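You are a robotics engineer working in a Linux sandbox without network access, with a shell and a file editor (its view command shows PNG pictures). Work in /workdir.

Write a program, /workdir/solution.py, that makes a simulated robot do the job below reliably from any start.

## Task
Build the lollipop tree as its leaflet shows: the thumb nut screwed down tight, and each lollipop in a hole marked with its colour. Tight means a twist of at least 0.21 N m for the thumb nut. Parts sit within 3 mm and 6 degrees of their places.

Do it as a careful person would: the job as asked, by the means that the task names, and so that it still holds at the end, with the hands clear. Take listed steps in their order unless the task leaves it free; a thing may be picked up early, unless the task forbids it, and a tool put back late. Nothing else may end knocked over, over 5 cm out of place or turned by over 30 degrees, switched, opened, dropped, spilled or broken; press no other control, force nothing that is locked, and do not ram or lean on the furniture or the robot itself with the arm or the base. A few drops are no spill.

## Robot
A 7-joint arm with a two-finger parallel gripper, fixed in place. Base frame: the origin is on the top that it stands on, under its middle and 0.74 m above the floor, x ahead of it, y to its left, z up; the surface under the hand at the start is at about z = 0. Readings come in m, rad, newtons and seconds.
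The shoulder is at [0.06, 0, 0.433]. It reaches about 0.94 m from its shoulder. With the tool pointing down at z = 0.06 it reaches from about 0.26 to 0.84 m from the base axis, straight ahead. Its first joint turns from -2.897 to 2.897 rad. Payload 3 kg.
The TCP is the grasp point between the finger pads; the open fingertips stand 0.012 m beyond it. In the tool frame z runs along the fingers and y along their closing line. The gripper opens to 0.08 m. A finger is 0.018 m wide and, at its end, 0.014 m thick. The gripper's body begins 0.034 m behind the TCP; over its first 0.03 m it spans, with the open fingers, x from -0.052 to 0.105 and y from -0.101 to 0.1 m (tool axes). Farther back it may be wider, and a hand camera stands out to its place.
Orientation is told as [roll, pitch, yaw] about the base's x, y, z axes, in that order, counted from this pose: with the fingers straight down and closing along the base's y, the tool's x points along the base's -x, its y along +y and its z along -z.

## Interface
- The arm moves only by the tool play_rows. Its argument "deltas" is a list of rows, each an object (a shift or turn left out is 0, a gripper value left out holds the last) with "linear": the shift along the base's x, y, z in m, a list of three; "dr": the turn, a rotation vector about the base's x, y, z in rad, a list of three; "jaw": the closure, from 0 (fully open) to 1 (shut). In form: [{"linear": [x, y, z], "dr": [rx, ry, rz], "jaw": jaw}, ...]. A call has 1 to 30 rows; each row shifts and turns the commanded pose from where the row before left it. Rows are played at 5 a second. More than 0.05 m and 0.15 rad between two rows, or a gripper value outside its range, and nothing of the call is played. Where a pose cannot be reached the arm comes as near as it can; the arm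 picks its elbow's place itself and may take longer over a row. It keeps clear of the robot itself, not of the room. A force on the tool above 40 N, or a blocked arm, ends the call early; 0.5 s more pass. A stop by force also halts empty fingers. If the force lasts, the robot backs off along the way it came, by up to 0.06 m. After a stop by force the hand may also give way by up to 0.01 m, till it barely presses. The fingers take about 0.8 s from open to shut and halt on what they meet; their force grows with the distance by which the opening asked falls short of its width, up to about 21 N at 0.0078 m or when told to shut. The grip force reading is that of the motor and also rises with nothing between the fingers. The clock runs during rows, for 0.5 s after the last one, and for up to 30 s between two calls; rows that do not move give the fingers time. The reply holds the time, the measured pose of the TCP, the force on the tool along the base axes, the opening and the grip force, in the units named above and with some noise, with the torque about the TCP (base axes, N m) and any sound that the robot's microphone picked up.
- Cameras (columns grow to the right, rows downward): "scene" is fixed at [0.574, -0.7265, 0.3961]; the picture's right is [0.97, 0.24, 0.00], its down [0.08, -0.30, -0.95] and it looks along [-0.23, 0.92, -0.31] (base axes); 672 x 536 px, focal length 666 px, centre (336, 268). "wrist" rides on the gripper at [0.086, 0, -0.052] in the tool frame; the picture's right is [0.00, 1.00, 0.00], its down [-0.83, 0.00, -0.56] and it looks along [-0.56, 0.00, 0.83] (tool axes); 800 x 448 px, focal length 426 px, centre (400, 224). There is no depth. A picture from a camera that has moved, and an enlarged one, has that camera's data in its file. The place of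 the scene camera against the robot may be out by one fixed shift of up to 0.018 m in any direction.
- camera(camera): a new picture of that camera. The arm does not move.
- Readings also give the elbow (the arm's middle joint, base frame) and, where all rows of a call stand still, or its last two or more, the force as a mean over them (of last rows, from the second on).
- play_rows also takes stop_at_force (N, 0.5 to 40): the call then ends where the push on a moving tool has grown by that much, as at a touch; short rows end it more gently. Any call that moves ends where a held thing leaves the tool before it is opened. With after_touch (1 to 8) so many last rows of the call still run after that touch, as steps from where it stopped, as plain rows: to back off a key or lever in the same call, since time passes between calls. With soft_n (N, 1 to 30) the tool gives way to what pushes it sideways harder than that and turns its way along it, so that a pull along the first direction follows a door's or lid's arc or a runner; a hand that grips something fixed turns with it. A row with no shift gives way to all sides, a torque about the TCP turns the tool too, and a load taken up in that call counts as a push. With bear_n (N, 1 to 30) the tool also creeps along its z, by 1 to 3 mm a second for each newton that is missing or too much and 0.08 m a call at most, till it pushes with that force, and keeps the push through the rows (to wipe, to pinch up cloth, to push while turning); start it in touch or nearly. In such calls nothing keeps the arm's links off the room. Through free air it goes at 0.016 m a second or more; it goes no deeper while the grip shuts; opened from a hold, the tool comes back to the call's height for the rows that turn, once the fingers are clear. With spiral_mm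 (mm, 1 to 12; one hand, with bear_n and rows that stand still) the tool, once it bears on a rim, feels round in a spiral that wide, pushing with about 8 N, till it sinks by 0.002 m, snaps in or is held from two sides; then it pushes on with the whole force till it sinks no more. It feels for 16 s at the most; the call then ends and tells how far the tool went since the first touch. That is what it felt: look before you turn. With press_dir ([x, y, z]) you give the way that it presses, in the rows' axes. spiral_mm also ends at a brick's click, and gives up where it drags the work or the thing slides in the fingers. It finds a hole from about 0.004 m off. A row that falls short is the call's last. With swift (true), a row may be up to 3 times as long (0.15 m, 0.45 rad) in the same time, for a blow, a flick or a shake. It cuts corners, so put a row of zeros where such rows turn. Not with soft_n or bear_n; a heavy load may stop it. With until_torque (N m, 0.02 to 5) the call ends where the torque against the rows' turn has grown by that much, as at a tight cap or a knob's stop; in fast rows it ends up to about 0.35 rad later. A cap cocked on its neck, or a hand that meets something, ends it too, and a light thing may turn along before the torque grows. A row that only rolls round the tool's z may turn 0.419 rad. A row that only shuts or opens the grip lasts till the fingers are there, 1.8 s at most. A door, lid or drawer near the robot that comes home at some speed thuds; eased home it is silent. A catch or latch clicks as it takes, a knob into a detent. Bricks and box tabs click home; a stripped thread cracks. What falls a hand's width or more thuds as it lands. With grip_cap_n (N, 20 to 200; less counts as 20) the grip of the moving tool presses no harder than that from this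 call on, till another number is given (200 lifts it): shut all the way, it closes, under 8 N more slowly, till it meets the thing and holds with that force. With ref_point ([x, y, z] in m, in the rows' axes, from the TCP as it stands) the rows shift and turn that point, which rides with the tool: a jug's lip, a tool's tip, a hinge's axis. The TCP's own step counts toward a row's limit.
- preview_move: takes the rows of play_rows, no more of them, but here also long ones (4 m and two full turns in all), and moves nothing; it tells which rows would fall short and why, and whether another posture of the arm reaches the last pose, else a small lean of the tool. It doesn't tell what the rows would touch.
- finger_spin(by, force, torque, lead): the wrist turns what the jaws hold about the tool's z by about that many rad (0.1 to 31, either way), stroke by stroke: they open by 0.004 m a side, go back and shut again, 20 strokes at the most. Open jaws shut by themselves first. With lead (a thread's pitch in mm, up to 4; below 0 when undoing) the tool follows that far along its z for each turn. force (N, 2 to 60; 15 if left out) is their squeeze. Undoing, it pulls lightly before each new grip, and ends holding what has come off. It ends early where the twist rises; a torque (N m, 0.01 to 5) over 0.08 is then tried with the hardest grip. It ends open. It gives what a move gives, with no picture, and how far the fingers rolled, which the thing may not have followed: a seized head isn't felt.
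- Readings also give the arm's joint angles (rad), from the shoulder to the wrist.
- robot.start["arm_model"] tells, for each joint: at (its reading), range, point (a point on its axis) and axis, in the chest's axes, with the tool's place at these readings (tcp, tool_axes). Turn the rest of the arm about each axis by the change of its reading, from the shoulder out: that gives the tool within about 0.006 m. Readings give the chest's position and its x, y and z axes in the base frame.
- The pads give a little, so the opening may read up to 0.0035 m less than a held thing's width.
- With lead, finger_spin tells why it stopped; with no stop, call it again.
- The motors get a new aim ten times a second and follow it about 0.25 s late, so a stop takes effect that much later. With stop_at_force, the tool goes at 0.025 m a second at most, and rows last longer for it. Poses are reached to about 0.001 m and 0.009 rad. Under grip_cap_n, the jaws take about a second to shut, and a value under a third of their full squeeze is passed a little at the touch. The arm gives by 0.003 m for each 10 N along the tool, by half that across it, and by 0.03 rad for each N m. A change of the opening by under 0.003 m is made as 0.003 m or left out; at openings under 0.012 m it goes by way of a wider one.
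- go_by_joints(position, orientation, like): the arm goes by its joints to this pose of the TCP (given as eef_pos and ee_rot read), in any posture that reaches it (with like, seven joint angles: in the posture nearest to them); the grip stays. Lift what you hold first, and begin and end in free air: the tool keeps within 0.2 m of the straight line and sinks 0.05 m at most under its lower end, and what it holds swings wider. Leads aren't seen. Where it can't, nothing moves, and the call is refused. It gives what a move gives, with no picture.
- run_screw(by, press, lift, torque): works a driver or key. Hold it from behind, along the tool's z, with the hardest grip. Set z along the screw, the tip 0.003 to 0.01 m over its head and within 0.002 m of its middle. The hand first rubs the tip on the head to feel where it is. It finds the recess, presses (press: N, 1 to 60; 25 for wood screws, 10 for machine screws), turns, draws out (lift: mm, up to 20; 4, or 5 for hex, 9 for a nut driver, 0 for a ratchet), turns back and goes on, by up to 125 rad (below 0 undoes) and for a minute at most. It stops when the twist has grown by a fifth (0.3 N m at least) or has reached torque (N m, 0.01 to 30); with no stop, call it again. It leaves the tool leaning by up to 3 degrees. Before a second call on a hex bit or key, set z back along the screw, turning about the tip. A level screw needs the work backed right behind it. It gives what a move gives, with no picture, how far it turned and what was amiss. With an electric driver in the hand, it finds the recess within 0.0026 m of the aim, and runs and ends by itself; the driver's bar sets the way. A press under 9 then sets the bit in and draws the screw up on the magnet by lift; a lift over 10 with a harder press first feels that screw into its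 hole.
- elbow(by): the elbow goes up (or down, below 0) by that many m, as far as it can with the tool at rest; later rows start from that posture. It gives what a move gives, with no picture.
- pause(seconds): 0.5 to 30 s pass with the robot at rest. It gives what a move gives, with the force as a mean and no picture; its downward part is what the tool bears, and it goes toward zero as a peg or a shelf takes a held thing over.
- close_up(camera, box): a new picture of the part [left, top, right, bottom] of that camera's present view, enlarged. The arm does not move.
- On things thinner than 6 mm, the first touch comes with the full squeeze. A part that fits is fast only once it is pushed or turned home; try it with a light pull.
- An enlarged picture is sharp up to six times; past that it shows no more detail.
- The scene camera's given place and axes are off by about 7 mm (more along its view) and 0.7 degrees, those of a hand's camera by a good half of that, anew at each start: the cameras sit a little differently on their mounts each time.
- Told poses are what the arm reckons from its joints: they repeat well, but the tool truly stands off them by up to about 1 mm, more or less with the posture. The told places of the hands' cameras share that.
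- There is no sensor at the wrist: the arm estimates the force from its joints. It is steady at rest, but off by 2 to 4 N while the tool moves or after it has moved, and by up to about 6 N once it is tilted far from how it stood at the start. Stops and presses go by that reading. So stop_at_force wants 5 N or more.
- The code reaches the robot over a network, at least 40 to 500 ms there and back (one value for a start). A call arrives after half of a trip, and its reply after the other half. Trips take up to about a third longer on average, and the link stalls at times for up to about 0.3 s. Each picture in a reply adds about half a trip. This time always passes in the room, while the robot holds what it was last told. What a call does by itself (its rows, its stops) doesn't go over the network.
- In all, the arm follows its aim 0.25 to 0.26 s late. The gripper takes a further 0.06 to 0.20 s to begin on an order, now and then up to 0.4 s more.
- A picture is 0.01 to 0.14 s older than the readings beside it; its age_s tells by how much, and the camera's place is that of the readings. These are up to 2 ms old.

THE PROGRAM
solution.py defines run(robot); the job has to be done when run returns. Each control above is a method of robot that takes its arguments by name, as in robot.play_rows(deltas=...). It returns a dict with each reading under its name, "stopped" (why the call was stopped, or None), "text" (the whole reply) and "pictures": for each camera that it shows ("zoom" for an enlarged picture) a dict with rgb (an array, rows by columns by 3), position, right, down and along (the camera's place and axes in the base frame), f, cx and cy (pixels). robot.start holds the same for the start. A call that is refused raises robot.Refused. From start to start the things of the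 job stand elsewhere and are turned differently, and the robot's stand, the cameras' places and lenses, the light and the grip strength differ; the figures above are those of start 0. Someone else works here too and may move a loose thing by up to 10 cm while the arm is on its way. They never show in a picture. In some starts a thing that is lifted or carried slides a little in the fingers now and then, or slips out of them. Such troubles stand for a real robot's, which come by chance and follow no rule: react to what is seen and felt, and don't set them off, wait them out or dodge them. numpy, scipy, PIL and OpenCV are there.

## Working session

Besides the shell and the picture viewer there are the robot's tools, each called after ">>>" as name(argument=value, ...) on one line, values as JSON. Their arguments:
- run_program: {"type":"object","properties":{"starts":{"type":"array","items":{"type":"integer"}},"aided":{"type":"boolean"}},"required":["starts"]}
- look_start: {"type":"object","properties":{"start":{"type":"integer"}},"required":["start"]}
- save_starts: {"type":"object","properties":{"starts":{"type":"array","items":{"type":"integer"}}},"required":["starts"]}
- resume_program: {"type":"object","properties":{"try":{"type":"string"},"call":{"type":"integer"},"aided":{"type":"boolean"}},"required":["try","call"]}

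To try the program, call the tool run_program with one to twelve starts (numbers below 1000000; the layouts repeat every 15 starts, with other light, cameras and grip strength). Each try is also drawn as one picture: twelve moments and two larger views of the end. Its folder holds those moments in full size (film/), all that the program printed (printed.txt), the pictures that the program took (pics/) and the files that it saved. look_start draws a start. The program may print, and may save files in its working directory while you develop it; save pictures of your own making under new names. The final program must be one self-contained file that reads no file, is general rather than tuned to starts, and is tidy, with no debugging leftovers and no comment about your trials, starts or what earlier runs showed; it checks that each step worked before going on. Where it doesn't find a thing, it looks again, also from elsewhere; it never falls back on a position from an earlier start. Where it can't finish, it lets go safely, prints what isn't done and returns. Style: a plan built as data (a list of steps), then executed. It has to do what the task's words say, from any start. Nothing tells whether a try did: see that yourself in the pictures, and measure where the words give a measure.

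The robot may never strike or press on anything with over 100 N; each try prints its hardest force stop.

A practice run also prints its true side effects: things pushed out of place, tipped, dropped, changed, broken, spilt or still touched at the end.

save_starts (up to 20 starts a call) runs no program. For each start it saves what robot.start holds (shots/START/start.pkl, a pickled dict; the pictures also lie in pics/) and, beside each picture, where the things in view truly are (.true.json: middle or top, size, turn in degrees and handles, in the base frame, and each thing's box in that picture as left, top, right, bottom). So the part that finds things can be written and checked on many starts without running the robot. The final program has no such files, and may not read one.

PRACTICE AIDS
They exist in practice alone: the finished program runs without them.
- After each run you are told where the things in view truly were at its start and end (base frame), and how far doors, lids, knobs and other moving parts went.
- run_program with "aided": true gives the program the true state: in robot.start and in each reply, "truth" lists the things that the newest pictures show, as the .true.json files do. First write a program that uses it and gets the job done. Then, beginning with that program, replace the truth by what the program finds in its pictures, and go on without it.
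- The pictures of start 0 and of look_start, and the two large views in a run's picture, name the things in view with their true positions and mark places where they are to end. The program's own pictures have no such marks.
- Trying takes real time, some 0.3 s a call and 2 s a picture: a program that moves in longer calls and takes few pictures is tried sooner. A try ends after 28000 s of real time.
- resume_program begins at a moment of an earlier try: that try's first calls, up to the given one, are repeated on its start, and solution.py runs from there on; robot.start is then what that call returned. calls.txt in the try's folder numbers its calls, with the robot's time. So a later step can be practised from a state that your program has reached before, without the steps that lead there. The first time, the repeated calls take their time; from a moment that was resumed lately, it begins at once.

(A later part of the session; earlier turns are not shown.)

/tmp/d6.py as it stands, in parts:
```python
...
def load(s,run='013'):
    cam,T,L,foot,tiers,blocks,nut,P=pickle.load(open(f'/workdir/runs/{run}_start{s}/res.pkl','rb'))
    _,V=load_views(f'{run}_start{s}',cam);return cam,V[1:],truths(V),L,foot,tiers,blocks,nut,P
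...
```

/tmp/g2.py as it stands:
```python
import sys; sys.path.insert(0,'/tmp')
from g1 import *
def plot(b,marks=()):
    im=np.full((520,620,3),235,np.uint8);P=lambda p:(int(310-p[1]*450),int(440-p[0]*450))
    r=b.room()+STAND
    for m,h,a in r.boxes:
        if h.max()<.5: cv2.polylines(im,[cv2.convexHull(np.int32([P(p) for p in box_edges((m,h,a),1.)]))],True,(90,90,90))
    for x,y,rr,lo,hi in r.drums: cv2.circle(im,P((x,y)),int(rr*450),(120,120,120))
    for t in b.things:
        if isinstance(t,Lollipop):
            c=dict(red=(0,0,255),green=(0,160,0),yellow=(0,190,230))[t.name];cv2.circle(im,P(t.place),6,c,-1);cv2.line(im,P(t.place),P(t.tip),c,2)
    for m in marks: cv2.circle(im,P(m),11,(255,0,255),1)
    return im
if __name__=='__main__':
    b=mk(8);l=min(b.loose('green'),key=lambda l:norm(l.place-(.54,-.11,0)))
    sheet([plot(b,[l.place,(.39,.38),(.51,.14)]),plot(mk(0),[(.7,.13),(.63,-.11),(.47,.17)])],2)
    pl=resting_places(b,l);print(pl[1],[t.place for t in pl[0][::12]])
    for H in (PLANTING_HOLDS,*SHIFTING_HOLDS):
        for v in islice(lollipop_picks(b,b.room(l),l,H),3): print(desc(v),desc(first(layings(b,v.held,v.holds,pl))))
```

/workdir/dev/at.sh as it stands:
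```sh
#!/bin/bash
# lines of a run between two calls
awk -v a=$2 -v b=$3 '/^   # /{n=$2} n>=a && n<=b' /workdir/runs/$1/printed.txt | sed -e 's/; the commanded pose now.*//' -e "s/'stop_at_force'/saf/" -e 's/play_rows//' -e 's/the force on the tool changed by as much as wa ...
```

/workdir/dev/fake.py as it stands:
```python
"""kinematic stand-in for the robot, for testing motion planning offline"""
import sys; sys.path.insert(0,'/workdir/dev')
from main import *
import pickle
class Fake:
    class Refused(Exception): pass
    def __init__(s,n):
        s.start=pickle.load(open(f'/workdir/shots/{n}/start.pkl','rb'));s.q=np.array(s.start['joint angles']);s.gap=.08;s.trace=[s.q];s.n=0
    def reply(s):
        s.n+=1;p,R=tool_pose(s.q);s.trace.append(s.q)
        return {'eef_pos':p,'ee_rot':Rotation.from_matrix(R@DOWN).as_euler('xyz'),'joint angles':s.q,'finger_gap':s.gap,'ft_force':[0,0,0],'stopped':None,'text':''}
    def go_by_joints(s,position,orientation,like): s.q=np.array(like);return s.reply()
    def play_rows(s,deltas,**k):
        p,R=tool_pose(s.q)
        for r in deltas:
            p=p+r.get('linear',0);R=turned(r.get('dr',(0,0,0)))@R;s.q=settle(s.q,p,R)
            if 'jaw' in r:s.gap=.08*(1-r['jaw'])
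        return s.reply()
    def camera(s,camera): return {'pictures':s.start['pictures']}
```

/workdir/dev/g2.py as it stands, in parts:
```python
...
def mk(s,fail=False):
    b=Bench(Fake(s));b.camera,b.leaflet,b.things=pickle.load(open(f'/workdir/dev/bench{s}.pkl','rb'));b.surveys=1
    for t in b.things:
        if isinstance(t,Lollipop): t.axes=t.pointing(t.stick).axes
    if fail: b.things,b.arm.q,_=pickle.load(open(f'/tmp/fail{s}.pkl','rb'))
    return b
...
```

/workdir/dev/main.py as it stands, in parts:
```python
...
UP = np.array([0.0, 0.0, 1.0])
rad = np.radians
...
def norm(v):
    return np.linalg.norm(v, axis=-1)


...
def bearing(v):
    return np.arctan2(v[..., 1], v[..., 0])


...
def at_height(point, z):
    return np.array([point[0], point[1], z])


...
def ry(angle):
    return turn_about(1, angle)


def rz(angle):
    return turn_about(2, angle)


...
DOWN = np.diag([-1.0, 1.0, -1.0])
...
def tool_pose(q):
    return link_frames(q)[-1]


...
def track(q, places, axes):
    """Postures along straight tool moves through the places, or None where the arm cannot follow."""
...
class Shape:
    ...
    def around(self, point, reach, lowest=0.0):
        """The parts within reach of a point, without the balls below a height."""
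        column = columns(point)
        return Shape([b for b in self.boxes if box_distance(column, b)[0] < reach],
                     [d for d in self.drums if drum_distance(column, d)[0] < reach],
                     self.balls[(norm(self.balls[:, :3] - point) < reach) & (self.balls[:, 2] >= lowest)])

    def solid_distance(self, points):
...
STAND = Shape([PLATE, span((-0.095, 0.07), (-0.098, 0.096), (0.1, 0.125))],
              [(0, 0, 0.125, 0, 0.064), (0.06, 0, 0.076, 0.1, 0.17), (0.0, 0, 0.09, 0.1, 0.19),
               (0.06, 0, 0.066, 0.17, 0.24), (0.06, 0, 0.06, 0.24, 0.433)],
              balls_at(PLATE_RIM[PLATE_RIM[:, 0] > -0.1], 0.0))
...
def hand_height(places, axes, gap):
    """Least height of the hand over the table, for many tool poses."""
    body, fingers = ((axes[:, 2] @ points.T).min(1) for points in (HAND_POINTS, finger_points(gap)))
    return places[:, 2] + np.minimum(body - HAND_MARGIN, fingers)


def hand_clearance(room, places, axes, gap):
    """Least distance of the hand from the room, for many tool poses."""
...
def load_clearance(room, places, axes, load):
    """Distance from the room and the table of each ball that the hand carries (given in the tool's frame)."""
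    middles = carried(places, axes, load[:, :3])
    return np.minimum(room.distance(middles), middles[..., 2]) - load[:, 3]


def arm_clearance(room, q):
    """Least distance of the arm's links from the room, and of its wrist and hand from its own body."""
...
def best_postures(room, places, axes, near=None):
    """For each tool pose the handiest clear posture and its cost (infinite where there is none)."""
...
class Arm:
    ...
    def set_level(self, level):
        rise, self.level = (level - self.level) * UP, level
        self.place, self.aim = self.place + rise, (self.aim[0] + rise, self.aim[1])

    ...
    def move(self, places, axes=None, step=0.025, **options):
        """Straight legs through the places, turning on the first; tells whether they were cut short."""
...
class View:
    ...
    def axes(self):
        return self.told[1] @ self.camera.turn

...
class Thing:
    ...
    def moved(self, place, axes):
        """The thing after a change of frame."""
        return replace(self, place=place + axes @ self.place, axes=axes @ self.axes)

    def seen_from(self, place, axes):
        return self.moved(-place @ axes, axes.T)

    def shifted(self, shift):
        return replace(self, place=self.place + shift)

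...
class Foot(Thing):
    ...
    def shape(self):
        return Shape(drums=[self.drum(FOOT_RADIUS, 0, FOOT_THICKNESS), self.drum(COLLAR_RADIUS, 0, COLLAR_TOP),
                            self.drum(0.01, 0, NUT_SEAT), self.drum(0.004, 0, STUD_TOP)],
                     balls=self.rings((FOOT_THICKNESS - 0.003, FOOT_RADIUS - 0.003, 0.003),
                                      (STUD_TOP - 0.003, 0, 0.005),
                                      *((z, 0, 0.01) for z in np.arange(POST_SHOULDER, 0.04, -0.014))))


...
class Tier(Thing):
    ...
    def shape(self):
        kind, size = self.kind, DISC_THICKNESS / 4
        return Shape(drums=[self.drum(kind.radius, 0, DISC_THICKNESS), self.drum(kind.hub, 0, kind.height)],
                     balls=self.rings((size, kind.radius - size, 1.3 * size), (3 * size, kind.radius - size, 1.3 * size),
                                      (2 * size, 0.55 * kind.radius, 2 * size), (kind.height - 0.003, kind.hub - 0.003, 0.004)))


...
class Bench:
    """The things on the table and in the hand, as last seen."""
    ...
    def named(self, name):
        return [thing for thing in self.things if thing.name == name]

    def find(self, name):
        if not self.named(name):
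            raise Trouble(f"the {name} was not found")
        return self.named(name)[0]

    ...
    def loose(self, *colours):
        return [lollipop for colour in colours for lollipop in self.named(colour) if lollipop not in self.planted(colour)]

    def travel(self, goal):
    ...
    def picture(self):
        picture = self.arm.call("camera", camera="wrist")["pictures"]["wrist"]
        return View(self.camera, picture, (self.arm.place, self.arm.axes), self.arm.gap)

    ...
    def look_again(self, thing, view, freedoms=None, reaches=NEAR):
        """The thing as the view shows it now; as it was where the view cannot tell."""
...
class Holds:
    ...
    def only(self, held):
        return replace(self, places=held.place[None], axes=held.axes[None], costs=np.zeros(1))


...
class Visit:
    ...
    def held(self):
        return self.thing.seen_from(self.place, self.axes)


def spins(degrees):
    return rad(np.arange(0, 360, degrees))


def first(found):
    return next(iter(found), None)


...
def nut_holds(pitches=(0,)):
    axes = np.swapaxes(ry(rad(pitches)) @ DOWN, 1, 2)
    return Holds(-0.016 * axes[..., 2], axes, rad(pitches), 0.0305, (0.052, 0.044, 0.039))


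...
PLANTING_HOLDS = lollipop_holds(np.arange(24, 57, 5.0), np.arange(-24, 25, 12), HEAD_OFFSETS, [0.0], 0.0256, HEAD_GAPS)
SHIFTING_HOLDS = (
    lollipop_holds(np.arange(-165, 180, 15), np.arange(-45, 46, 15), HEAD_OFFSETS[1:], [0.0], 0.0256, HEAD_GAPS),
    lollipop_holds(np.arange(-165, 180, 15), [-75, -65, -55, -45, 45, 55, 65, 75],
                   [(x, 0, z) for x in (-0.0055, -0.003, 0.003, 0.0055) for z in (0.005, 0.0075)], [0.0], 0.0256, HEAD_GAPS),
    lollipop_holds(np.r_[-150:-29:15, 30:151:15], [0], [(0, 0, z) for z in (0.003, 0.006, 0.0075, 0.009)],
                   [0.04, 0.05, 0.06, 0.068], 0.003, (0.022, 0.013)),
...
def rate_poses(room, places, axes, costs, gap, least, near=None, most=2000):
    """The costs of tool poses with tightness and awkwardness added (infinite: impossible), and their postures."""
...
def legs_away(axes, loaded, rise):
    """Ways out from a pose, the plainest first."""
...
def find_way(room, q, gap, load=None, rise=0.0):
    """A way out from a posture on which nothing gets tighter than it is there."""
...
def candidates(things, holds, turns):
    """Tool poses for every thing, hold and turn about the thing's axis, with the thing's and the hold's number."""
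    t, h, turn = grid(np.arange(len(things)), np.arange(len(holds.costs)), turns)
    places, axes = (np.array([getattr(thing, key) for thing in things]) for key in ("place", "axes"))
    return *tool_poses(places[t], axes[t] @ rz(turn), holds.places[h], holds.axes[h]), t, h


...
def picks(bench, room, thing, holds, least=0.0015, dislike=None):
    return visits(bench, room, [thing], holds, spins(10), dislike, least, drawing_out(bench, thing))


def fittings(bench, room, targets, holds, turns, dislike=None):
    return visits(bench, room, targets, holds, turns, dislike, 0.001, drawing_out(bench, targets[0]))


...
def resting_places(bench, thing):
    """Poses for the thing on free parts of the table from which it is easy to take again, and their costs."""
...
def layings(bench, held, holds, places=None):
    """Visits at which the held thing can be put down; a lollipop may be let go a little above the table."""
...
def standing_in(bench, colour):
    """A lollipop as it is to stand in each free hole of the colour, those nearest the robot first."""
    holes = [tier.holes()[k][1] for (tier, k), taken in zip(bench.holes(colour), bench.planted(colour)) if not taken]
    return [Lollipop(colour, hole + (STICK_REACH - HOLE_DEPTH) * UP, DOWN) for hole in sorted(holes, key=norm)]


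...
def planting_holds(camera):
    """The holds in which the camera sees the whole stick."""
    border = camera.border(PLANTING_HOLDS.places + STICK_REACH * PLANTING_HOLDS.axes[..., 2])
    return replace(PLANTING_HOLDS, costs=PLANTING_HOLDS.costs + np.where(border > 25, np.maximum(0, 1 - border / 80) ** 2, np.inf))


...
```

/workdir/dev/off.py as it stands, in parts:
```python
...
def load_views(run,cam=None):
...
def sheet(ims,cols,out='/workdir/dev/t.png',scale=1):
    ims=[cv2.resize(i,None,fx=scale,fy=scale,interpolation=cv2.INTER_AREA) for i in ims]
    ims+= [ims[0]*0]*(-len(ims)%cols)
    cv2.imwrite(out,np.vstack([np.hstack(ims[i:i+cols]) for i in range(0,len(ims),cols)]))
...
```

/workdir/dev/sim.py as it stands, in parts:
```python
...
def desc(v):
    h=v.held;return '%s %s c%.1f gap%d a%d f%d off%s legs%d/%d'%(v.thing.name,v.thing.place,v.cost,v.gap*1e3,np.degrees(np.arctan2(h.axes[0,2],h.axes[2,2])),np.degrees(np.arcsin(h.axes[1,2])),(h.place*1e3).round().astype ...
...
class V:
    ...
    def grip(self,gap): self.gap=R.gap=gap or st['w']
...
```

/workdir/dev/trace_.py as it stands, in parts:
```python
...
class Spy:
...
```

View /workdir/dev/t.png

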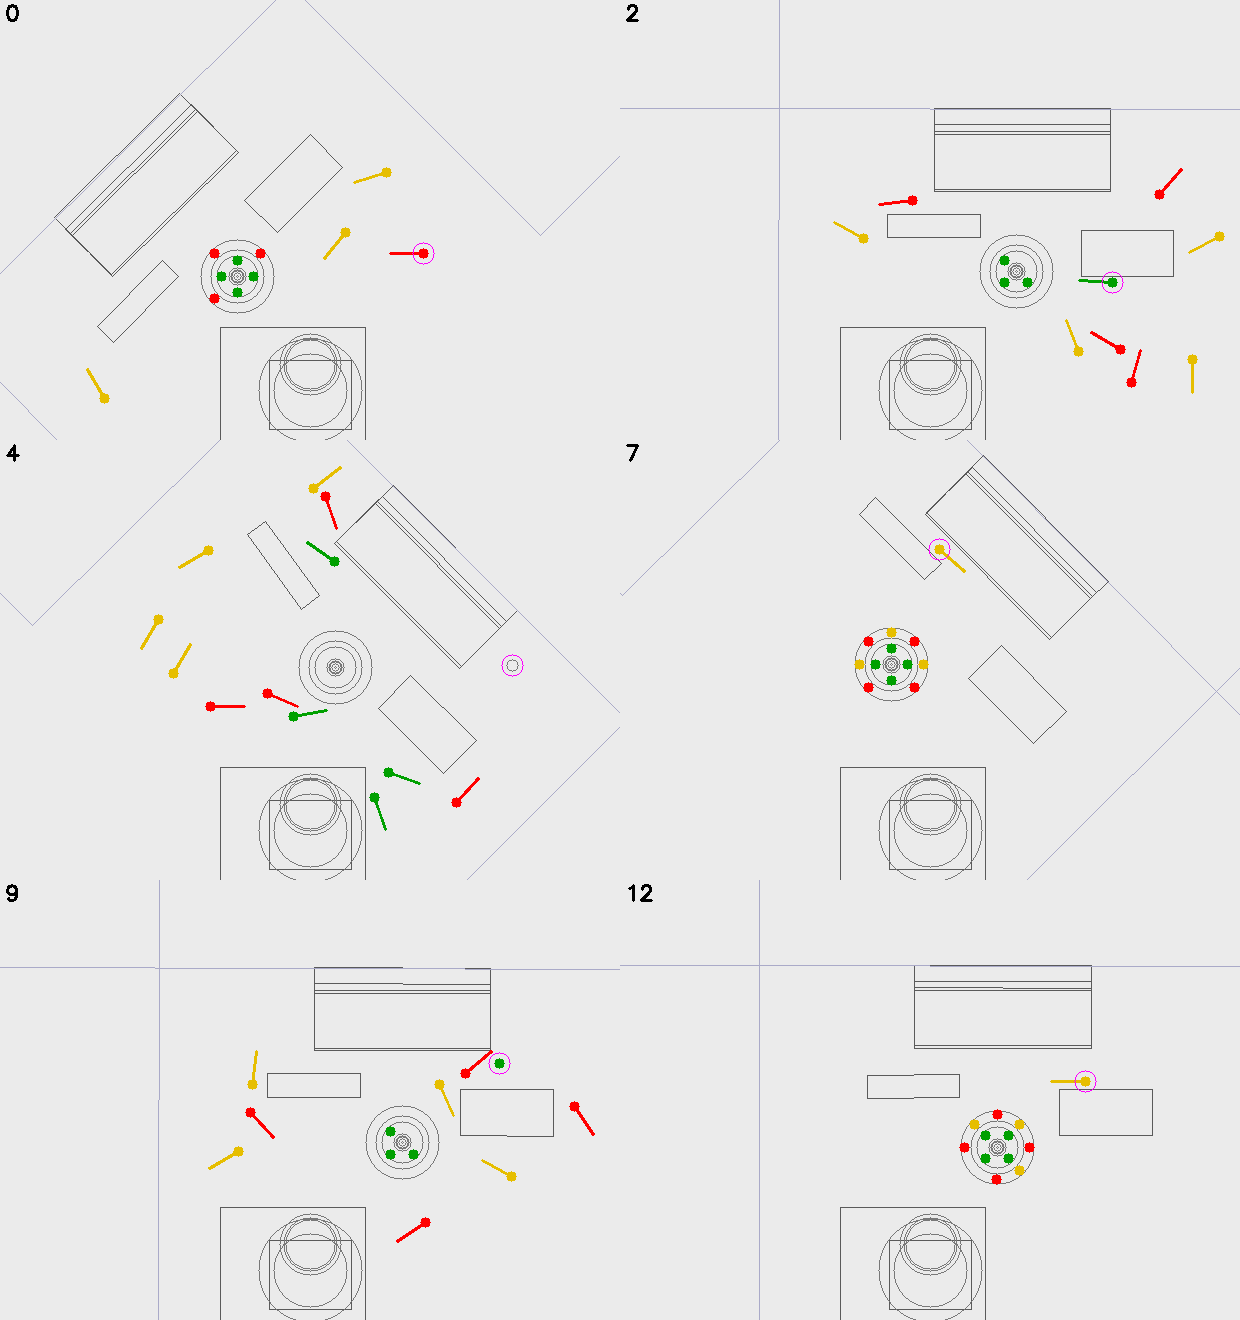

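```bash
cd /workdir && export OMP_NUM_THREADS=1 OPENBLAS_NUM_THREADS=1; cat > /tmp/d0.py <<'E'
import sys; sys.path.insert(0,'/workdir/dev')
from g2 import *
import main as M
b=mk(0,True);T=standing_in(b,'red');print(T[0].place,b.find('foot').place)
room=b.room();H=planting_holds(b.camera)
P,A,t,h=candidates(T,H,spins(7.5))
c,q=rate_poses(room,P,A,H.costs[h],.032,.001,most=9999)
hc=hand_clearance((room+STAND).around(T[0].place,.3),P,A,.032)
print('clear hands',(hc>.001).sum(),'with posture',np.isfinite(c).sum())
az=np.degrees(bearing(-A[:,:,2]))
for a in range(-180,180,15):
    m=(np.abs(az-a)<=7.5)
    if (hc[m]>.001).any():
        k=np.flatnonzero(m)[c[m].argmin()];s=H.axes[h[k]][:,2]
        print(a,'hands',(hc[m]>.001).sum(),'post',np.isfinite(c[m]).sum(),'best %.1f'%c[k],'hc %.4f'%hc[k],'pitch %d skew %d'%(np.degrees(np.arctan2(s[0],s[2])),np.degrees(np.arcsin(s[1]))),q[k],np.isfinite(c[k]) and [find_way(room,q[k],.0256,T[0].seen_from(P[k],A[k]).shape().balls,.045) is not None,find_way(room+T[0].shape(),q[k],.032) is not None])
print('--9')
b=mk(9,True);l=b.loose('green')[0]
for H in (PLANTING_HOLDS,*SHIFTING_HOLDS):
    for v in islice(picks(b,b.room(l),l,H),4): 
        w=first(layings(b,v.held,v.holds));print(desc(v),w and desc(w))
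print('--4')
b=mk(4,True);l=b.find('nut')
for v in islice(picks(b,b.room(l),l,nut_holds((0,15,30,45,60,-15,-30))),4): 
    w=first(layings(b,v.held,v.holds));print(desc(v),w and desc(w))
E
python /tmp/d0.py
```

```text
[0.217 0.119 0.12 ] [0.271 0.173 0.   ]
clear hands 148 with posture 84
-180 hands 5 post 3 best 4.0 hc 0.0058 pitch 24 skew 0 [ 1.531  0.182 -0.712  3.019 -2.709  0.369 -2.857] [False, False]
-165 hands 11 post 3 best 4.0 hc 0.0058 pitch 24 skew 0 [ 1.531  0.182 -0.712  3.019 -2.709  0.369 -2.857] [False, False]
-150 hands 13 post 0 best inf hc -0.0029 pitch 24 skew 24 [0. 0. 0. 0. 0. 0. 0.] False
-135 hands 20 post 0 best inf hc -0.0193 pitch 24 skew 24 [0. 0. 0. 0. 0. 0. 0.] False
-120 hands 15 post 4 best 2.7 hc 0.0072 pitch 24 skew 0 [ 0.161  0.178  0.379  3.015  2.672  0.418 -3.33 ] [False, False]
-105 hands 8 post 8 best 2.7 hc 0.0046 pitch 29 skew -12 [-0.721  0.398  0.927  2.98   2.467  0.326 -3.33 ] [False, False]
-90 hands 28 post 28 best 2.2 hc 0.0044 pitch 29 skew -12 [-1.273  0.835  0.659  2.885 -2.629  0.11   0.812] [False, False]
-75 hands 33 post 25 best 2.0 hc 0.0038 pitch 24 skew -12 [-1.011  0.713  0.626  2.849 -2.526  0.038  0.812] [False, False]
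-60 hands 1 post 1 best 3.4 hc 0.0012 pitch 24 skew -12 [-0.701  0.614  0.469  2.776 -2.496 -0.143  0.694] [False, True]
150 hands 1 post 1 best 3.6 hc 0.0013 pitch 24 skew 12 [ 2.107  0.569 -0.958  2.845 -2.604  0.013 -2.502] [False, False]
165 hands 11 post 10 best 2.5 hc 0.0036 pitch 24 skew 12 [ 1.981  0.429 -0.921  2.929 -2.601  0.216 -2.857] [False, False]
--9
green [ 0.491 -0.451  0.013] c0.3 gap22 a-135 f0 off[28  0 31] legs1/1 None
green [ 0.491 -0.451  0.013] c0.4 gap22 a150 f0 off[-25   0  46] legs1/1 None
green [ 0.491 -0.451  0.013] c0.5 gap22 a-150 f0 off[25  0 46] legs1/1 None
green [ 0.491 -0.451  0.013] c0.6 gap22 a135 f0 off[-28   0  31] legs2/1 None
--4
nut [ 0.391 -0.482  0.   ] c-0.0 gap52 a-150 f0 off[ 8  0 14] legs1/1 nut [0.507 0.166 0.   ] c1.0 gap52 a-150 f0 off[ 8  0 14] legs1/1
nut [ 0.391 -0.482  0.   ] c1.0 gap52 a150 f0 off[-8  0 14] legs1/1 nut [0.507 0.166 0.   ] c0.9 gap52 a150 f0 off[-8  0 14] legs1/1
nut [ 0.391 -0.482  0.   ] c1.9 gap52 a-150 f0 off[ 8  0 14] legs1/1 nut [0.507 0.166 0.   ] c1.0 gap52 a-150 f0 off[ 8  0 14] legs1/1
nut [ 0.391 -0.482  0.   ] c2.9 gap52 a135 f0 off[-11   0  11] legs1/1 nut [0.507 0.166 0.   ] c0.9 gap52 a135 f0 off[-11   0  11] legs1/1
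```

```bash
cd /workdir && export OMP_NUM_THREADS=1 OPENBLAS_NUM_THREADS=1; cat > dev/why.py <<'E'
from g2 import *
def why(room,q,gap,load=None,rise=0.0,n=12):
    place, axes = tool_pose(q)
    near = (room + STAND + POLE).around(place, 0.45)
    def gaps_at(shifts):
        poses = place + shifts, np.broadcast_to(axes, (len(shifts), 3, 3))
        found = np.minimum(hand_clearance(near, *poses, gap), 4 * hand_height(*poses, gap))
        return np.column_stack([found] + ([] if load is None else [load_clearance(near, *poses, load)]))
    needed = np.minimum(gaps_at(np.zeros((1, 3))), 0.005) - 0.001
    if rise: needed[:, 1:][needed[:, 1:] < 0] = -1
    print('start',gaps_at(np.zeros((1,3)))[0,:3]*1e3,np.array(arm_clearance(room,q[None])).ravel()*1e3)
    for legs in legs_away(axes, load is not None, rise)[:n]:
        corners = np.cumsum([np.zeros(3)] + legs, 0)
        between = np.vstack([np.linspace(a, b, int(norm(b - a) / 0.007) + 2) for a, b in zip(corners, corners[1:])])
        path = track(q, place + corners[1:], axes);g=gaps_at(between)
        print('  ',(corners[1:]*1e3).round().astype(int).tolist(),'end %.1f'%(1e3*gaps_at(corners[-1:]).min()),'hand %.1f'%(g[:,0].min()*1e3),'slack %.1f'%((g-needed).min()*1e3),'arm',None if path is None else np.min(arm_clearance(room,path),1)*1e3)
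E
cat > /tmp/d0.py <<'E'
import sys; sys.path.insert(0,'/workdir/dev')
from why import *
b=mk(0,True);T=standing_in(b,'red');room=b.room();H=planting_holds(b.camera)
P,A,t,h=candidates(T,H,spins(7.5))
c,q=rate_poses(room,P,A,H.costs[h],.032,.001,most=9999)
k=c.argmin()
why(room,q[k],.0256,T[0].seen_from(P[k],A[k]).shape().balls,.045);why(room+T[0].shape(),q[k],.032,n=9)
print('--9')
b=mk(9,True);l=b.loose('green')[0]
v=first(picks(b,b.room(l),l,SHIFTING_HOLDS[2]))
things,costs=resting_places(b,l);print(costs)
P,A,t,h=candidates([t.shifted(.008*UP) for t in things],v.holds.only(v.held),spins(15))
hh=hand_height(P,A,.013);print(hh.max())
c,q=rate_poses(b.room(),P,A,0*hh,.013,.005);k=c.argmin();print(c[k])
why(b.room(),q[k],.003,v.held.shape().balls,n=4);why(b.room()+v.held.moved(P[k],A[k]).shape(),q[k],.022,n=6)
E
python /tmp/d0.py
```

```text
start [ 3.767 13.783 18.549] [30.904 18.31 ]
   [[0, 0, 45]] end 13.2 hand 3.8 slack 1.0 arm [30.904 13.413]
   [[0, 0, 45], [0, 0, 85]] end 17.7 hand 3.8 slack 1.0 arm [30.904 -2.442]
   [[0, 0, 45], [5, -31, 108]] end 7.8 hand 3.8 slack 1.0 arm [30.904  2.562]
   [[0, 0, 45], [5, -31, 108], [5, -31, 178]] end 8.1 hand 3.8 slack 1.0 arm None
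   [[0, 0, 45], [2, -13, 72], [2, -13, 172]] end 12.3 hand 3.8 slack 1.0 arm None
   [[0, 0, 45], [10, -57, 161]] end 6.8 hand 3.8 slack 1.0 arm None
   [[0, 0, 45], [0, 0, 125]] end 18.2 hand 3.8 slack 1.0 arm None
   [[0, 0, 45], [0, 0, 195]] end 23.1 hand 3.8 slack 1.0 arm None
start [2.6] [30.904 18.31 ]
   [[5, -31, 63]] end 7.8 hand 2.6 slack 1.0 arm [30.904  8.17 ]
   [[5, -31, 63], [5, -31, 133]] end 7.8 hand 2.6 slack 1.0 arm None
   [[2, -13, 27], [2, -13, 127]] end 12.3 hand 2.6 slack 1.0 arm None
   [[10, -57, 116]] end 6.8 hand 2.6 slack 1.0 arm [30.904  0.032]
   [[0, 0, 80]] end 13.6 hand -0.2 slack -1.8 arm [30.904 -0.871]
   [[0, 0, 150]] end 18.2 hand -0.2 slack -1.8 arm None
   [[0, 0, 32], [9, -49, 32], [9, -49, 132]] end 7.3 hand -0.3 slack -1.9 arm None
   [[0, 0, 32], [41, -29, 32], [41, -29, 132]] end 42.7 hand -0.3 slack -1.9 arm None
   [[0, 0, 32], [-29, -41, 32], [-29, -41, 132]] end -27.7 hand -27.7 slack -29.3 arm None
--9
[0.412 0.388 0.38  0.902 0.38  0.388 0.411 0.505 0.605   inf 0.609 0.485 0.747 0.716 0.705 0.702 0.705 0.715 0.746 1.506 1.172   inf 0.949 0.832 0.811 0.788   inf   inf   inf 0.783 0.815 0.835 0.947 1.57  1.021 0.849
 1.127   inf   inf   inf   inf   inf 1.126 1.163 1.22  1.634 1.222 1.164 1.582   inf   inf   inf   inf   inf 1.668 1.587 1.625 1.948 1.787 1.622]
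-0.0010019982230149715
inf
start [ 74.202 175.901 172.272] [104.678 210.   ]
   [[0, 0, 80]] end 74.2 hand 74.2 slack 70.2 arm None
   [[0, 0, 150]] end 74.2 hand 74.2 slack 70.2 arm None
   [[0, 0, -70]] end 74.2 hand 74.2 slack 70.2 arm None
   [[0, 0, -70], [0, 0, 0]] end 74.2 hand 74.2 slack 70.2 arm None
start [74.202] [104.678 210.   ]
   [[0, 0, -70]] end 74.2 hand 74.2 slack 70.2 arm None
   [[0, 0, -70], [0, 0, 0]] end 74.2 hand 74.2 slack 70.2 arm None
   [[0, 0, -30], [0, 0, 70]] end 74.2 hand 74.2 slack 70.2 arm None
   [[0, 0, -130]] end 74.2 hand 74.2 slack 70.2 arm None
   [[0, 0, 80]] end 74.2 hand 74.2 slack 70.2 arm None
   [[0, 0, 150]] end 74.2 hand 74.2 slack 70.2 arm None
```

```bash
cd /workdir && cat > solution.py <<'E'
import sys; sys.path.insert(0,'/workdir/dev')
from trace_ import *
def run(robot):
    spy=Spy(robot,200);b=Bench(spy);arm=b.arm
    b.camera,b.leaflet,b.things=pickle.load(open('/workdir/dev/bench8.pkl','rb'));arm.set_level(-.0011)
    def to(p,R,*without):
        q,c=best_postures(b.room(),p[None],R[None],arm.q);b.travel(q[0])
    # grasp along the stick's axis
    for name,near,roll,dz in (('red',(.365,-.173),15,.009),('green',(.782,-.219),8,.0095),('yellow',(.123,.34),20,.008)):
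        l=min(b.named(name),key=lambda l:norm(l.place[:2]-near));a=bearing(l.stick)
        best=None
        for flip in (0,np.pi):
            R=rz(a)@ry(-rad(roll))@rz(np.pi/2+flip)@DOWN
            q,c=best_postures(b.room(),(l.place+.08*UP)[None],R[None],arm.q)
            if best is None or c[0]<best[0]: best=c[0],R
        R=best[1];print('z',R[:,2],'stick',l.stick)
        arm.grip(.034);to(l.place-.08*R[:,2],R)
        l2=b.look_again(l,b.picture());p=l2.place-dz*R[:,2]
        arm.move(p,R,stop_at_force=8);print('miss',arm.place-p);b.picture();arm.grip(0);b.picture()
        arm.move(arm.aim[0]+.06*UP);b.picture();arm.move(arm.aim[0]-.059*UP,stop_at_force=8);arm.grip(.04);arm.move(arm.aim[0]+.08*UP);b.picture()
    f=b.find('foot');R=rz(rad(-48.7+90))@DOWN;arm.grip(.04)
    to(f.place+.21*UP,R);arm.move(f.place+.128*UP,stop_at_force=8);b.picture();arm.grip(0);arm.move(arm.aim[0]+.04*UP);b.picture()
    arm.move(arm.aim[0]+(-.04,-.065,0),rz(rad(-45))@R);arm.move(arm.aim[0]-.043*UP,stop_at_force=8);arm.grip(.05);arm.move(arm.aim[0]+.1*UP);b.picture()
    pickle.dump(spy.log,open('log.pkl','wb'))
E
```

```text
(no output)
```

>>> run_program(starts=[8], aided=true)

```text
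start 8: the program ran to its end; ended at 75 s after 57 calls; force stops 0; side effects: none; picture: runs/015_start8/film.png
truly, at the start (base frame, m): lollipop tree foot middle [0.408, -0.03, 0.079], turned -49.0 degrees; large tier middle [0.257, 0.131, 0.03], turned -58.0 degrees; small tier middle [0.483, -0.198, 0.025], turned 135.0 degrees; red lollipop middle [0.525, 0.054, 0.008], turned 112.0 degrees; yellow lollipop middle [0.151, 0.36, 0.008], turned 96.0 degrees; red lollipop middle [0.332, -0.173, 0.008], turned -117.0 degrees; yellow lollipop middle [0.523, 0.107, 0.008], turned -7.0 degrees; red lollipop middle [0.394, 0.412, 0.008], turned 154.0 degrees; yellow lollipop middle [0.829, -0.08, 0.008], turned 1.0 degrees; red lollipop middle [0.208, 0.307, 0.008], turned 75.0 degrees; yellow lollipop middle [0.693, -0.003, 0.008], turned 35.0 degrees; green lollipop middle [0.615, 0.048, 0.008], turned 92.0 degrees; green lollipop middle [0.763, -0.244, 0.009], turned -127.0 degrees; green lollipop middle [0.557, -0.141, 0.009], turned -62.0 degrees; green lollipop middle [0.478, 0.184, 0.009], turned 40.0 degrees; thumb nut middle [0.548, -0.367, 0.013], turned 77.0 degrees
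truly, at the end (base frame, m): lollipop tree foot middle [0.368, -0.096, 0.079], turned -93.0 degrees; large tier middle [0.257, 0.131, 0.03], turned -58.0 degrees; small tier middle [0.484, -0.201, 0.025], turned 136.0 degrees; red lollipop middle [0.525, 0.054, 0.008], turned 112.0 degrees; yellow lollipop middle [0.151, 0.36, 0.008], turned 96.0 degrees; red lollipop middle [0.33, -0.177, 0.009], turned -106.0 degrees; yellow lollipop middle [0.523, 0.107, 0.008], turned -7.0 degrees; red lollipop middle [0.394, 0.412, 0.008], turned 154.0 degrees; yellow lollipop middle [0.829, -0.08, 0.008], turned 1.0 degrees; red lollipop middle [0.208, 0.307, 0.008], turned 75.0 degrees; yellow lollipop middle [0.693, -0.003, 0.008], turned 35.0 degrees; green lollipop middle [0.615, 0.048, 0.008], turned 92.0 degrees; green lollipop middle [0.762, -0.246, 0.008], turned -67.0 degrees; green lollipop middle [0.557, -0.141, 0.009], turned -62.0 degrees; green lollipop middle [0.478, 0.184, 0.009], turned 40.0 degrees; thumb nut middle [0.548, -0.367, 0.013], turned 77.0 degrees
-0.4] g 0.0398 
   # 28 camera
z [ 0.2848  0.1893 -0.9397] stick [ 0.8253  0.5485 -0.1342]
   # 29 play_rows {'rows': 1, 'jaw': 0.57} t34 [ 0.7833 -0.2165  0.1044] F [ 0.2  1.7 -0.5] g 0.0338 
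   # 30 go_by_joints {} t36 [ 0.8184 -0.2599  0.4642] F [ 0.8  1.  -0.3] g 0.0338 
   # 31 go_by_joints {} t38 [ 0.7086 -0.1779  0.7475] F [-0.9  0.  -0.5] g 0.0338 
   # 32 go_by_joints {} t40 [0.5766 0.3245 0.3391] F [-0.4  0.4 -1.1] g 0.0338 
   # 33 go_by_joints {} t43 [0.1016 0.3245 0.0879] F [ 1.   1.6 -0.1] g 0.0338 
   # 34 camera
   # 35 play_rows {'stop_at_force': 8, 'rows': 3} t47 [0.1214 0.3376 0.0222] F [-1.3 -1.4  1. ] g 0.0338 stopped in row 3: the force on the tool changed by as much as was asked; the commanded pose now lies on the row's line, as far along as the tool got
miss [ 0.0008 -0.0002  0.0007]
   # 36 camera
   # 37 play_rows {'rows': 1, 'jaw': 1.0} t49 [0.1205 0.3373 0.0222] F [-1.9 -0.9  0.6] g 0.0248 
   # 38 camera
   # 39 play_rows {'rows': 3} t50 [0.12   0.3372 0.0819] F [-1.8 -0.6 -1.2] g 0.0248 
   # 40 camera
   # 41 play_rows {'stop_at_force': 8, 'rows': 3} t53 [0.1205 0.3379 0.0229] F [-1.5  0.4  0.2] g 0.0248 
   # 42 play_rows {'rows': 1, 'jaw': 0.5} t54 [0.1207 0.338  0.0233] F [ 1.  -0.3  2.3] g 0.0396 
   # 43 play_rows {'rows': 4} t56 [0.1202 0.3374 0.1035] F [-0.7 -0.8  0. ] g 0.0398 
   # 44 camera
   # 45 play_rows {'rows': 1, 'jaw': 0.5} t56 [0.1202 0.3376 0.1032] F [-0.8 -0.9  0.2] g 0.0398 
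   # 46 go_by_joints {} t59 [0.342  0.2207 0.1614] F [-0.4  1.2  0. ] g 0.0398 
   # 47 go_by_joints {} t61 [ 0.4075 -0.0322  0.2101] F [-0.6  1.1  0.6] g 0.0398 
   # 48 play_rows {'stop_at_force': 8, 'rows': 4} t64 [ 0.4078 -0.0317  0.1297] F [-0.5  0.1 -0.3] g 0.0398 
   # 49 camera
   # 50 play_rows {'rows': 1, 'jaw': 1.0} t66 [ 0.4071 -0.031   0.1295] F [-2.1  2.7 -0.6] g 0.014 
   # 51 play_rows {'rows': 2} t67 [ 0.4072 -0.0313  0.169 ] F [ -0.7  -0.3 -17.4] g 0.014 
   # 52 camera
   # 53 play_rows {'rows': 8} t69 [ 0.3672 -0.0969  0.1698] F [  0.5   0.6 -16.1] g 0.014 
   # 54 play_rows {'stop_at_force': 8, 'rows': 2} t72 [ 0.3676 -0.0961  0.1298] F [ -1.4   0.2 -16.9] g 0.014 stopped in row 2: the force on the tool changed by as much as was asked; the commanded pose now lies on the row's line, as far along as the tool got
   # 55 play_rows {'rows': 1, 'jaw': 0.38} t73 [ 0.3676 -0.0961  0.1299] F [-1.2 -0.1  0.1] g 0.0499 
   # 56 play_rows {'rows': 5} t75 [ 0.3671 -0.0965  0.2299] F [-0.8 -0.3 -1.3] g 0.0499 
   # 57 camera
```

```bash
cd /workdir && dev/at.sh 015_start8 1 28 130 | grep -v 'go_by\|camera'; python - <<'E'
import sys; sys.path.insert(0,'/workdir/dev')
from off import *
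cam,V=load_views('015_start8');print([v.n for v in V])
ims=[v.rgb[:,200:600,::-1] for v in V if v.n>0][:15]
sheet(ims,5,scale=.62)
E
```

```text
   # 1  {'rows': 1, 'jaw': 0.57} t1 [0.5066 0.2382 0.3014] F [-0.1  0.  -0.1] g 0.0343 
   # 5  {saf: 8, 'rows': 3} t8 [ 0.3671 -0.1723  0.0226] F [-2.1  0.3  1.3] g 0.0343 
miss [-0.0006  0.0001 -0.0001]
   # 7  {'rows': 1, 'jaw': 1.0} t9 [ 0.3679 -0.1722  0.0236] F [-1.7 -0.7  3.3] g 0.0246 
   # 9  {'rows': 3} t10 [ 0.3671 -0.1719  0.0825] F [-0.6 -0.3 -1.5] g 0.0246 
   # 11  {saf: 8, 'rows': 3} t13 [ 0.3672 -0.1726  0.0238] F [-0.5  0.5 -0.5] g 0.0246 
   # 12  {'rows': 1, 'jaw': 0.5} t14 [ 0.3672 -0.1726  0.0237] F [-0.5  0.4 -0.2] g 0.0396 
   # 13  {'rows': 4} t15 [ 0.3671 -0.172   0.1033] F [-1.   0.2  0. ] g 0.0396 
z [-0.083  -0.1117 -0.9903] stick [-0.5919 -0.7967 -0.1219]
   # 15  {'rows': 1, 'jaw': 0.57} t16 [ 0.3672 -0.1721  0.103 ] F [-0.9  0.1  0.2] g 0.0336 
   # 19  {saf: 8, 'rows': 3} t24 [ 0.7843 -0.2169  0.0251] F [-1.5 -0.2  2.5] g 0.0338 
miss [ 0.0005 -0.0001  0.0017]
   # 21  {'rows': 1, 'jaw': 1.0} t25 [ 0.784  -0.2172  0.0256] F [-0.8 -1.3  2.7] g 0.0246 
   # 23  {'rows': 3} t27 [ 0.7832 -0.2169  0.0826] F [-0.6 -0.2 -0.9] g 0.0246 
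   # 25  {saf: 8, 'rows': 3} t30 [ 0.784  -0.2165  0.0255] F [-0.4  1.4  2.6] g 0.0246 
   # 26  {'rows': 1, 'jaw': 0.5} t31 [ 0.7834 -0.2166  0.0244] F [-0.6  1.6  1.5] g 0.0398 
   # 27  {'rows': 4} t32 [ 0.7832 -0.2165  0.1043] F [ 0.1  1.6 -0.4] g 0.0398 
z [ 0.2848  0.1893 -0.9397] stick [ 0.8253  0.5485 -0.1342]
[0, 4, 6, 8, 10, 14, 18, 20, 22, 24, 28, 34, 36, 38, 40, 44, 49, 52, 57]
```

View /workdir/dev/t.png

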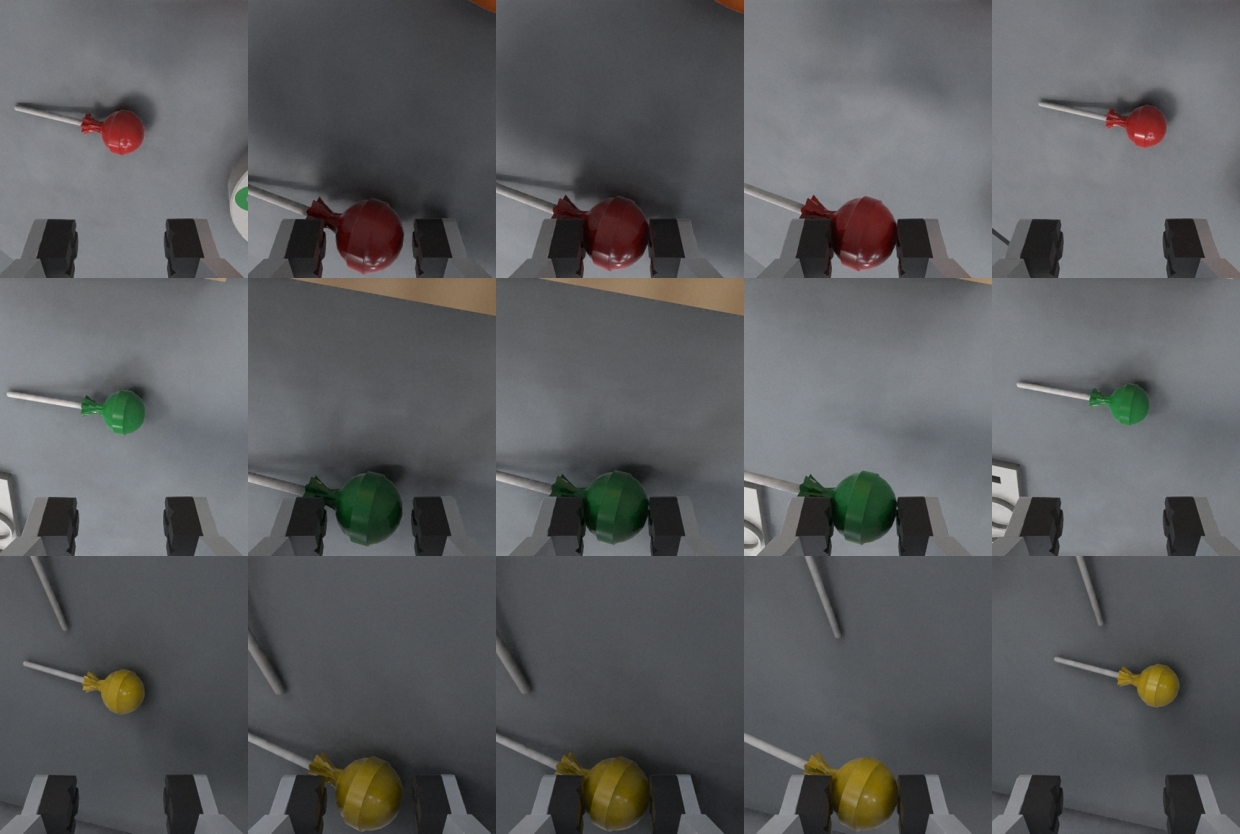

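```bash
cd /workdir && export OMP_NUM_THREADS=1 OPENBLAS_NUM_THREADS=1; cat > /tmp/d1.py <<'E'
import sys; sys.path.insert(0,'/workdir/dev')
from why import *
def worst(b,place,yaw):
    foot=Foot('foot',np.array(place),rz(yaw));b.things=[foot]+[Tier(n,at_height(place,k.seat),foot.axes) for n,k in TIERS.items()]
    L=[l for c in ('green','red','yellow') for l in standing_in(b,c)];b.things+=L;out=[]
    H=planting_holds(b.camera)
    s=H.axes[:,:,2];m=(np.abs(s[:,1])<.01)&(np.abs(H.places[:,2]-.005)<1e-4);H=replace(H,places=H.places[m],axes=H.axes[m],costs=np.where(np.isfinite(H.costs[m]),0,np.inf))
    for l in L[4:]:
        v=first(fittings(b,b.room(l),[l],H,spins(15)));out.append(v.cost if v else 99)
    return max(out)
if sys.argv[1]=='a':
  for s in range(15):
    b=mk(s);f=b.find('foot');lf=(f.place-b.leaflet[0])@rz(b.leaflet[1]);print(s,f.place,'leaflet frame',lf,'yaw %d'%np.degrees(b.leaflet[1]),'plate %.3f'%STAND.solid_distance(f.place+.08*UP),'worst %.1f %.1f'%(worst(b,f.place,0),worst(b,f.place,.39)),flush=True)
else:
  b=mk(8);b.leaflet=None
  for y in (-.3,-.15,0,.15,.3):
    print(y,['%.2f: %.1f'%(x,max(worst(b,(x,y,0),a) for a in (0,.39))) for x in (.28,.32,.36,.40,.44,.5,.56)],flush=True)
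E
python /tmp/d1.py a > /tmp/a.txt & python /tmp/d1.py b; wait; cat /tmp/a.txt
```

```text
-0.3 ['0.28: 1.4', '0.32: 1.7', '0.36: 0.8', '0.40: 0.7', '0.44: 0.7', '0.50: 0.6', '0.56: 0.6']
-0.15 ['0.28: 99.0', '0.32: 4.1', '0.36: 3.3', '0.40: 1.6', '0.44: 1.4', '0.50: 0.7', '0.56: 0.6']
0 ['0.28: 99.0', '0.32: 99.0', '0.36: 99.0', '0.40: 1.0', '0.44: 1.7', '0.50: 0.6', '0.56: 0.5']
0.15 ['0.28: 99.0', '0.32: 99.0', '0.36: 1.0', '0.40: 2.5', '0.44: 1.6', '0.50: 0.6', '0.56: 0.4']
0.3 ['0.28: 1.5', '0.32: 1.5', '0.36: 1.5', '0.40: 1.3', '0.44: 2.7', '0.50: 0.6', '0.56: 0.5']
0 [0.271 0.173 0.   ] leaflet frame [ 0.001 -0.21   0.   ] yaw 314 plate 0.123 worst 99.0 99.0
1 [ 0.224 -0.267  0.   ] leaflet frame [ 0.015 -0.252  0.   ] yaw 270 plate 0.156 worst 5.3 3.1
2 [ 0.282 -0.205  0.   ] leaflet frame [-0.015 -0.193  0.   ] yaw 269 plate 0.153 worst 99.0 1.3
3 [ 0.317 -0.16   0.   ] leaflet frame [ 0.067 -0.415  0.   ] yaw 314 plate 0.172 worst 5.1 3.9
4 [ 0.386 -0.06   0.   ] leaflet frame [ 0.   -0.21  0.  ] yaw -135 plate 0.238 worst 0.8 2.8
5 [0.455 0.005 0.   ] leaflet frame [-0.001 -0.15   0.   ] yaw -45 plate 0.307 worst 1.8 0.5
6 [ 0.32 -0.26  0.  ] leaflet frame [-0.01  -0.208  0.   ] yaw -89 plate 0.215 worst 3.0 1.4
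7 [0.394 0.092 0.   ] leaflet frame [-0.013 -0.311  0.   ] yaw 224 plate 0.246 worst 2.3 0.7
8 [ 0.408 -0.032  0.   ] leaflet frame [ 0.04  -0.258  0.   ] yaw 314 plate 0.260 worst 0.8 0.7
9 [ 0.303 -0.219  0.   ] leaflet frame [-0.    -0.221  0.   ] yaw -90 plate 0.178 worst 7.7 6.9
10 [0.422 0.016 0.   ] leaflet frame [ 0.017 -0.216  0.   ] yaw 314 plate 0.274 worst 1.7 1.0
11 [ 0.289 -0.265  0.   ] leaflet frame [-0.007 -0.236  0.   ] yaw 269 plate 0.194 worst 6.0 1.8
12 [ 0.293 -0.16   0.   ] leaflet frame [-0.014 -0.238  0.   ] yaw 269 plate 0.147 worst 99.0 3.1
13 [0.413 0.034 0.   ] leaflet frame [ 0.   -0.21  0.  ] yaw -45 plate 0.265 worst 1.2 3.0
14 [0.354 0.098 0.   ] leaflet frame [ 0.011 -0.344  0.   ] yaw 224 plate 0.206 worst 0.9 99.0
```

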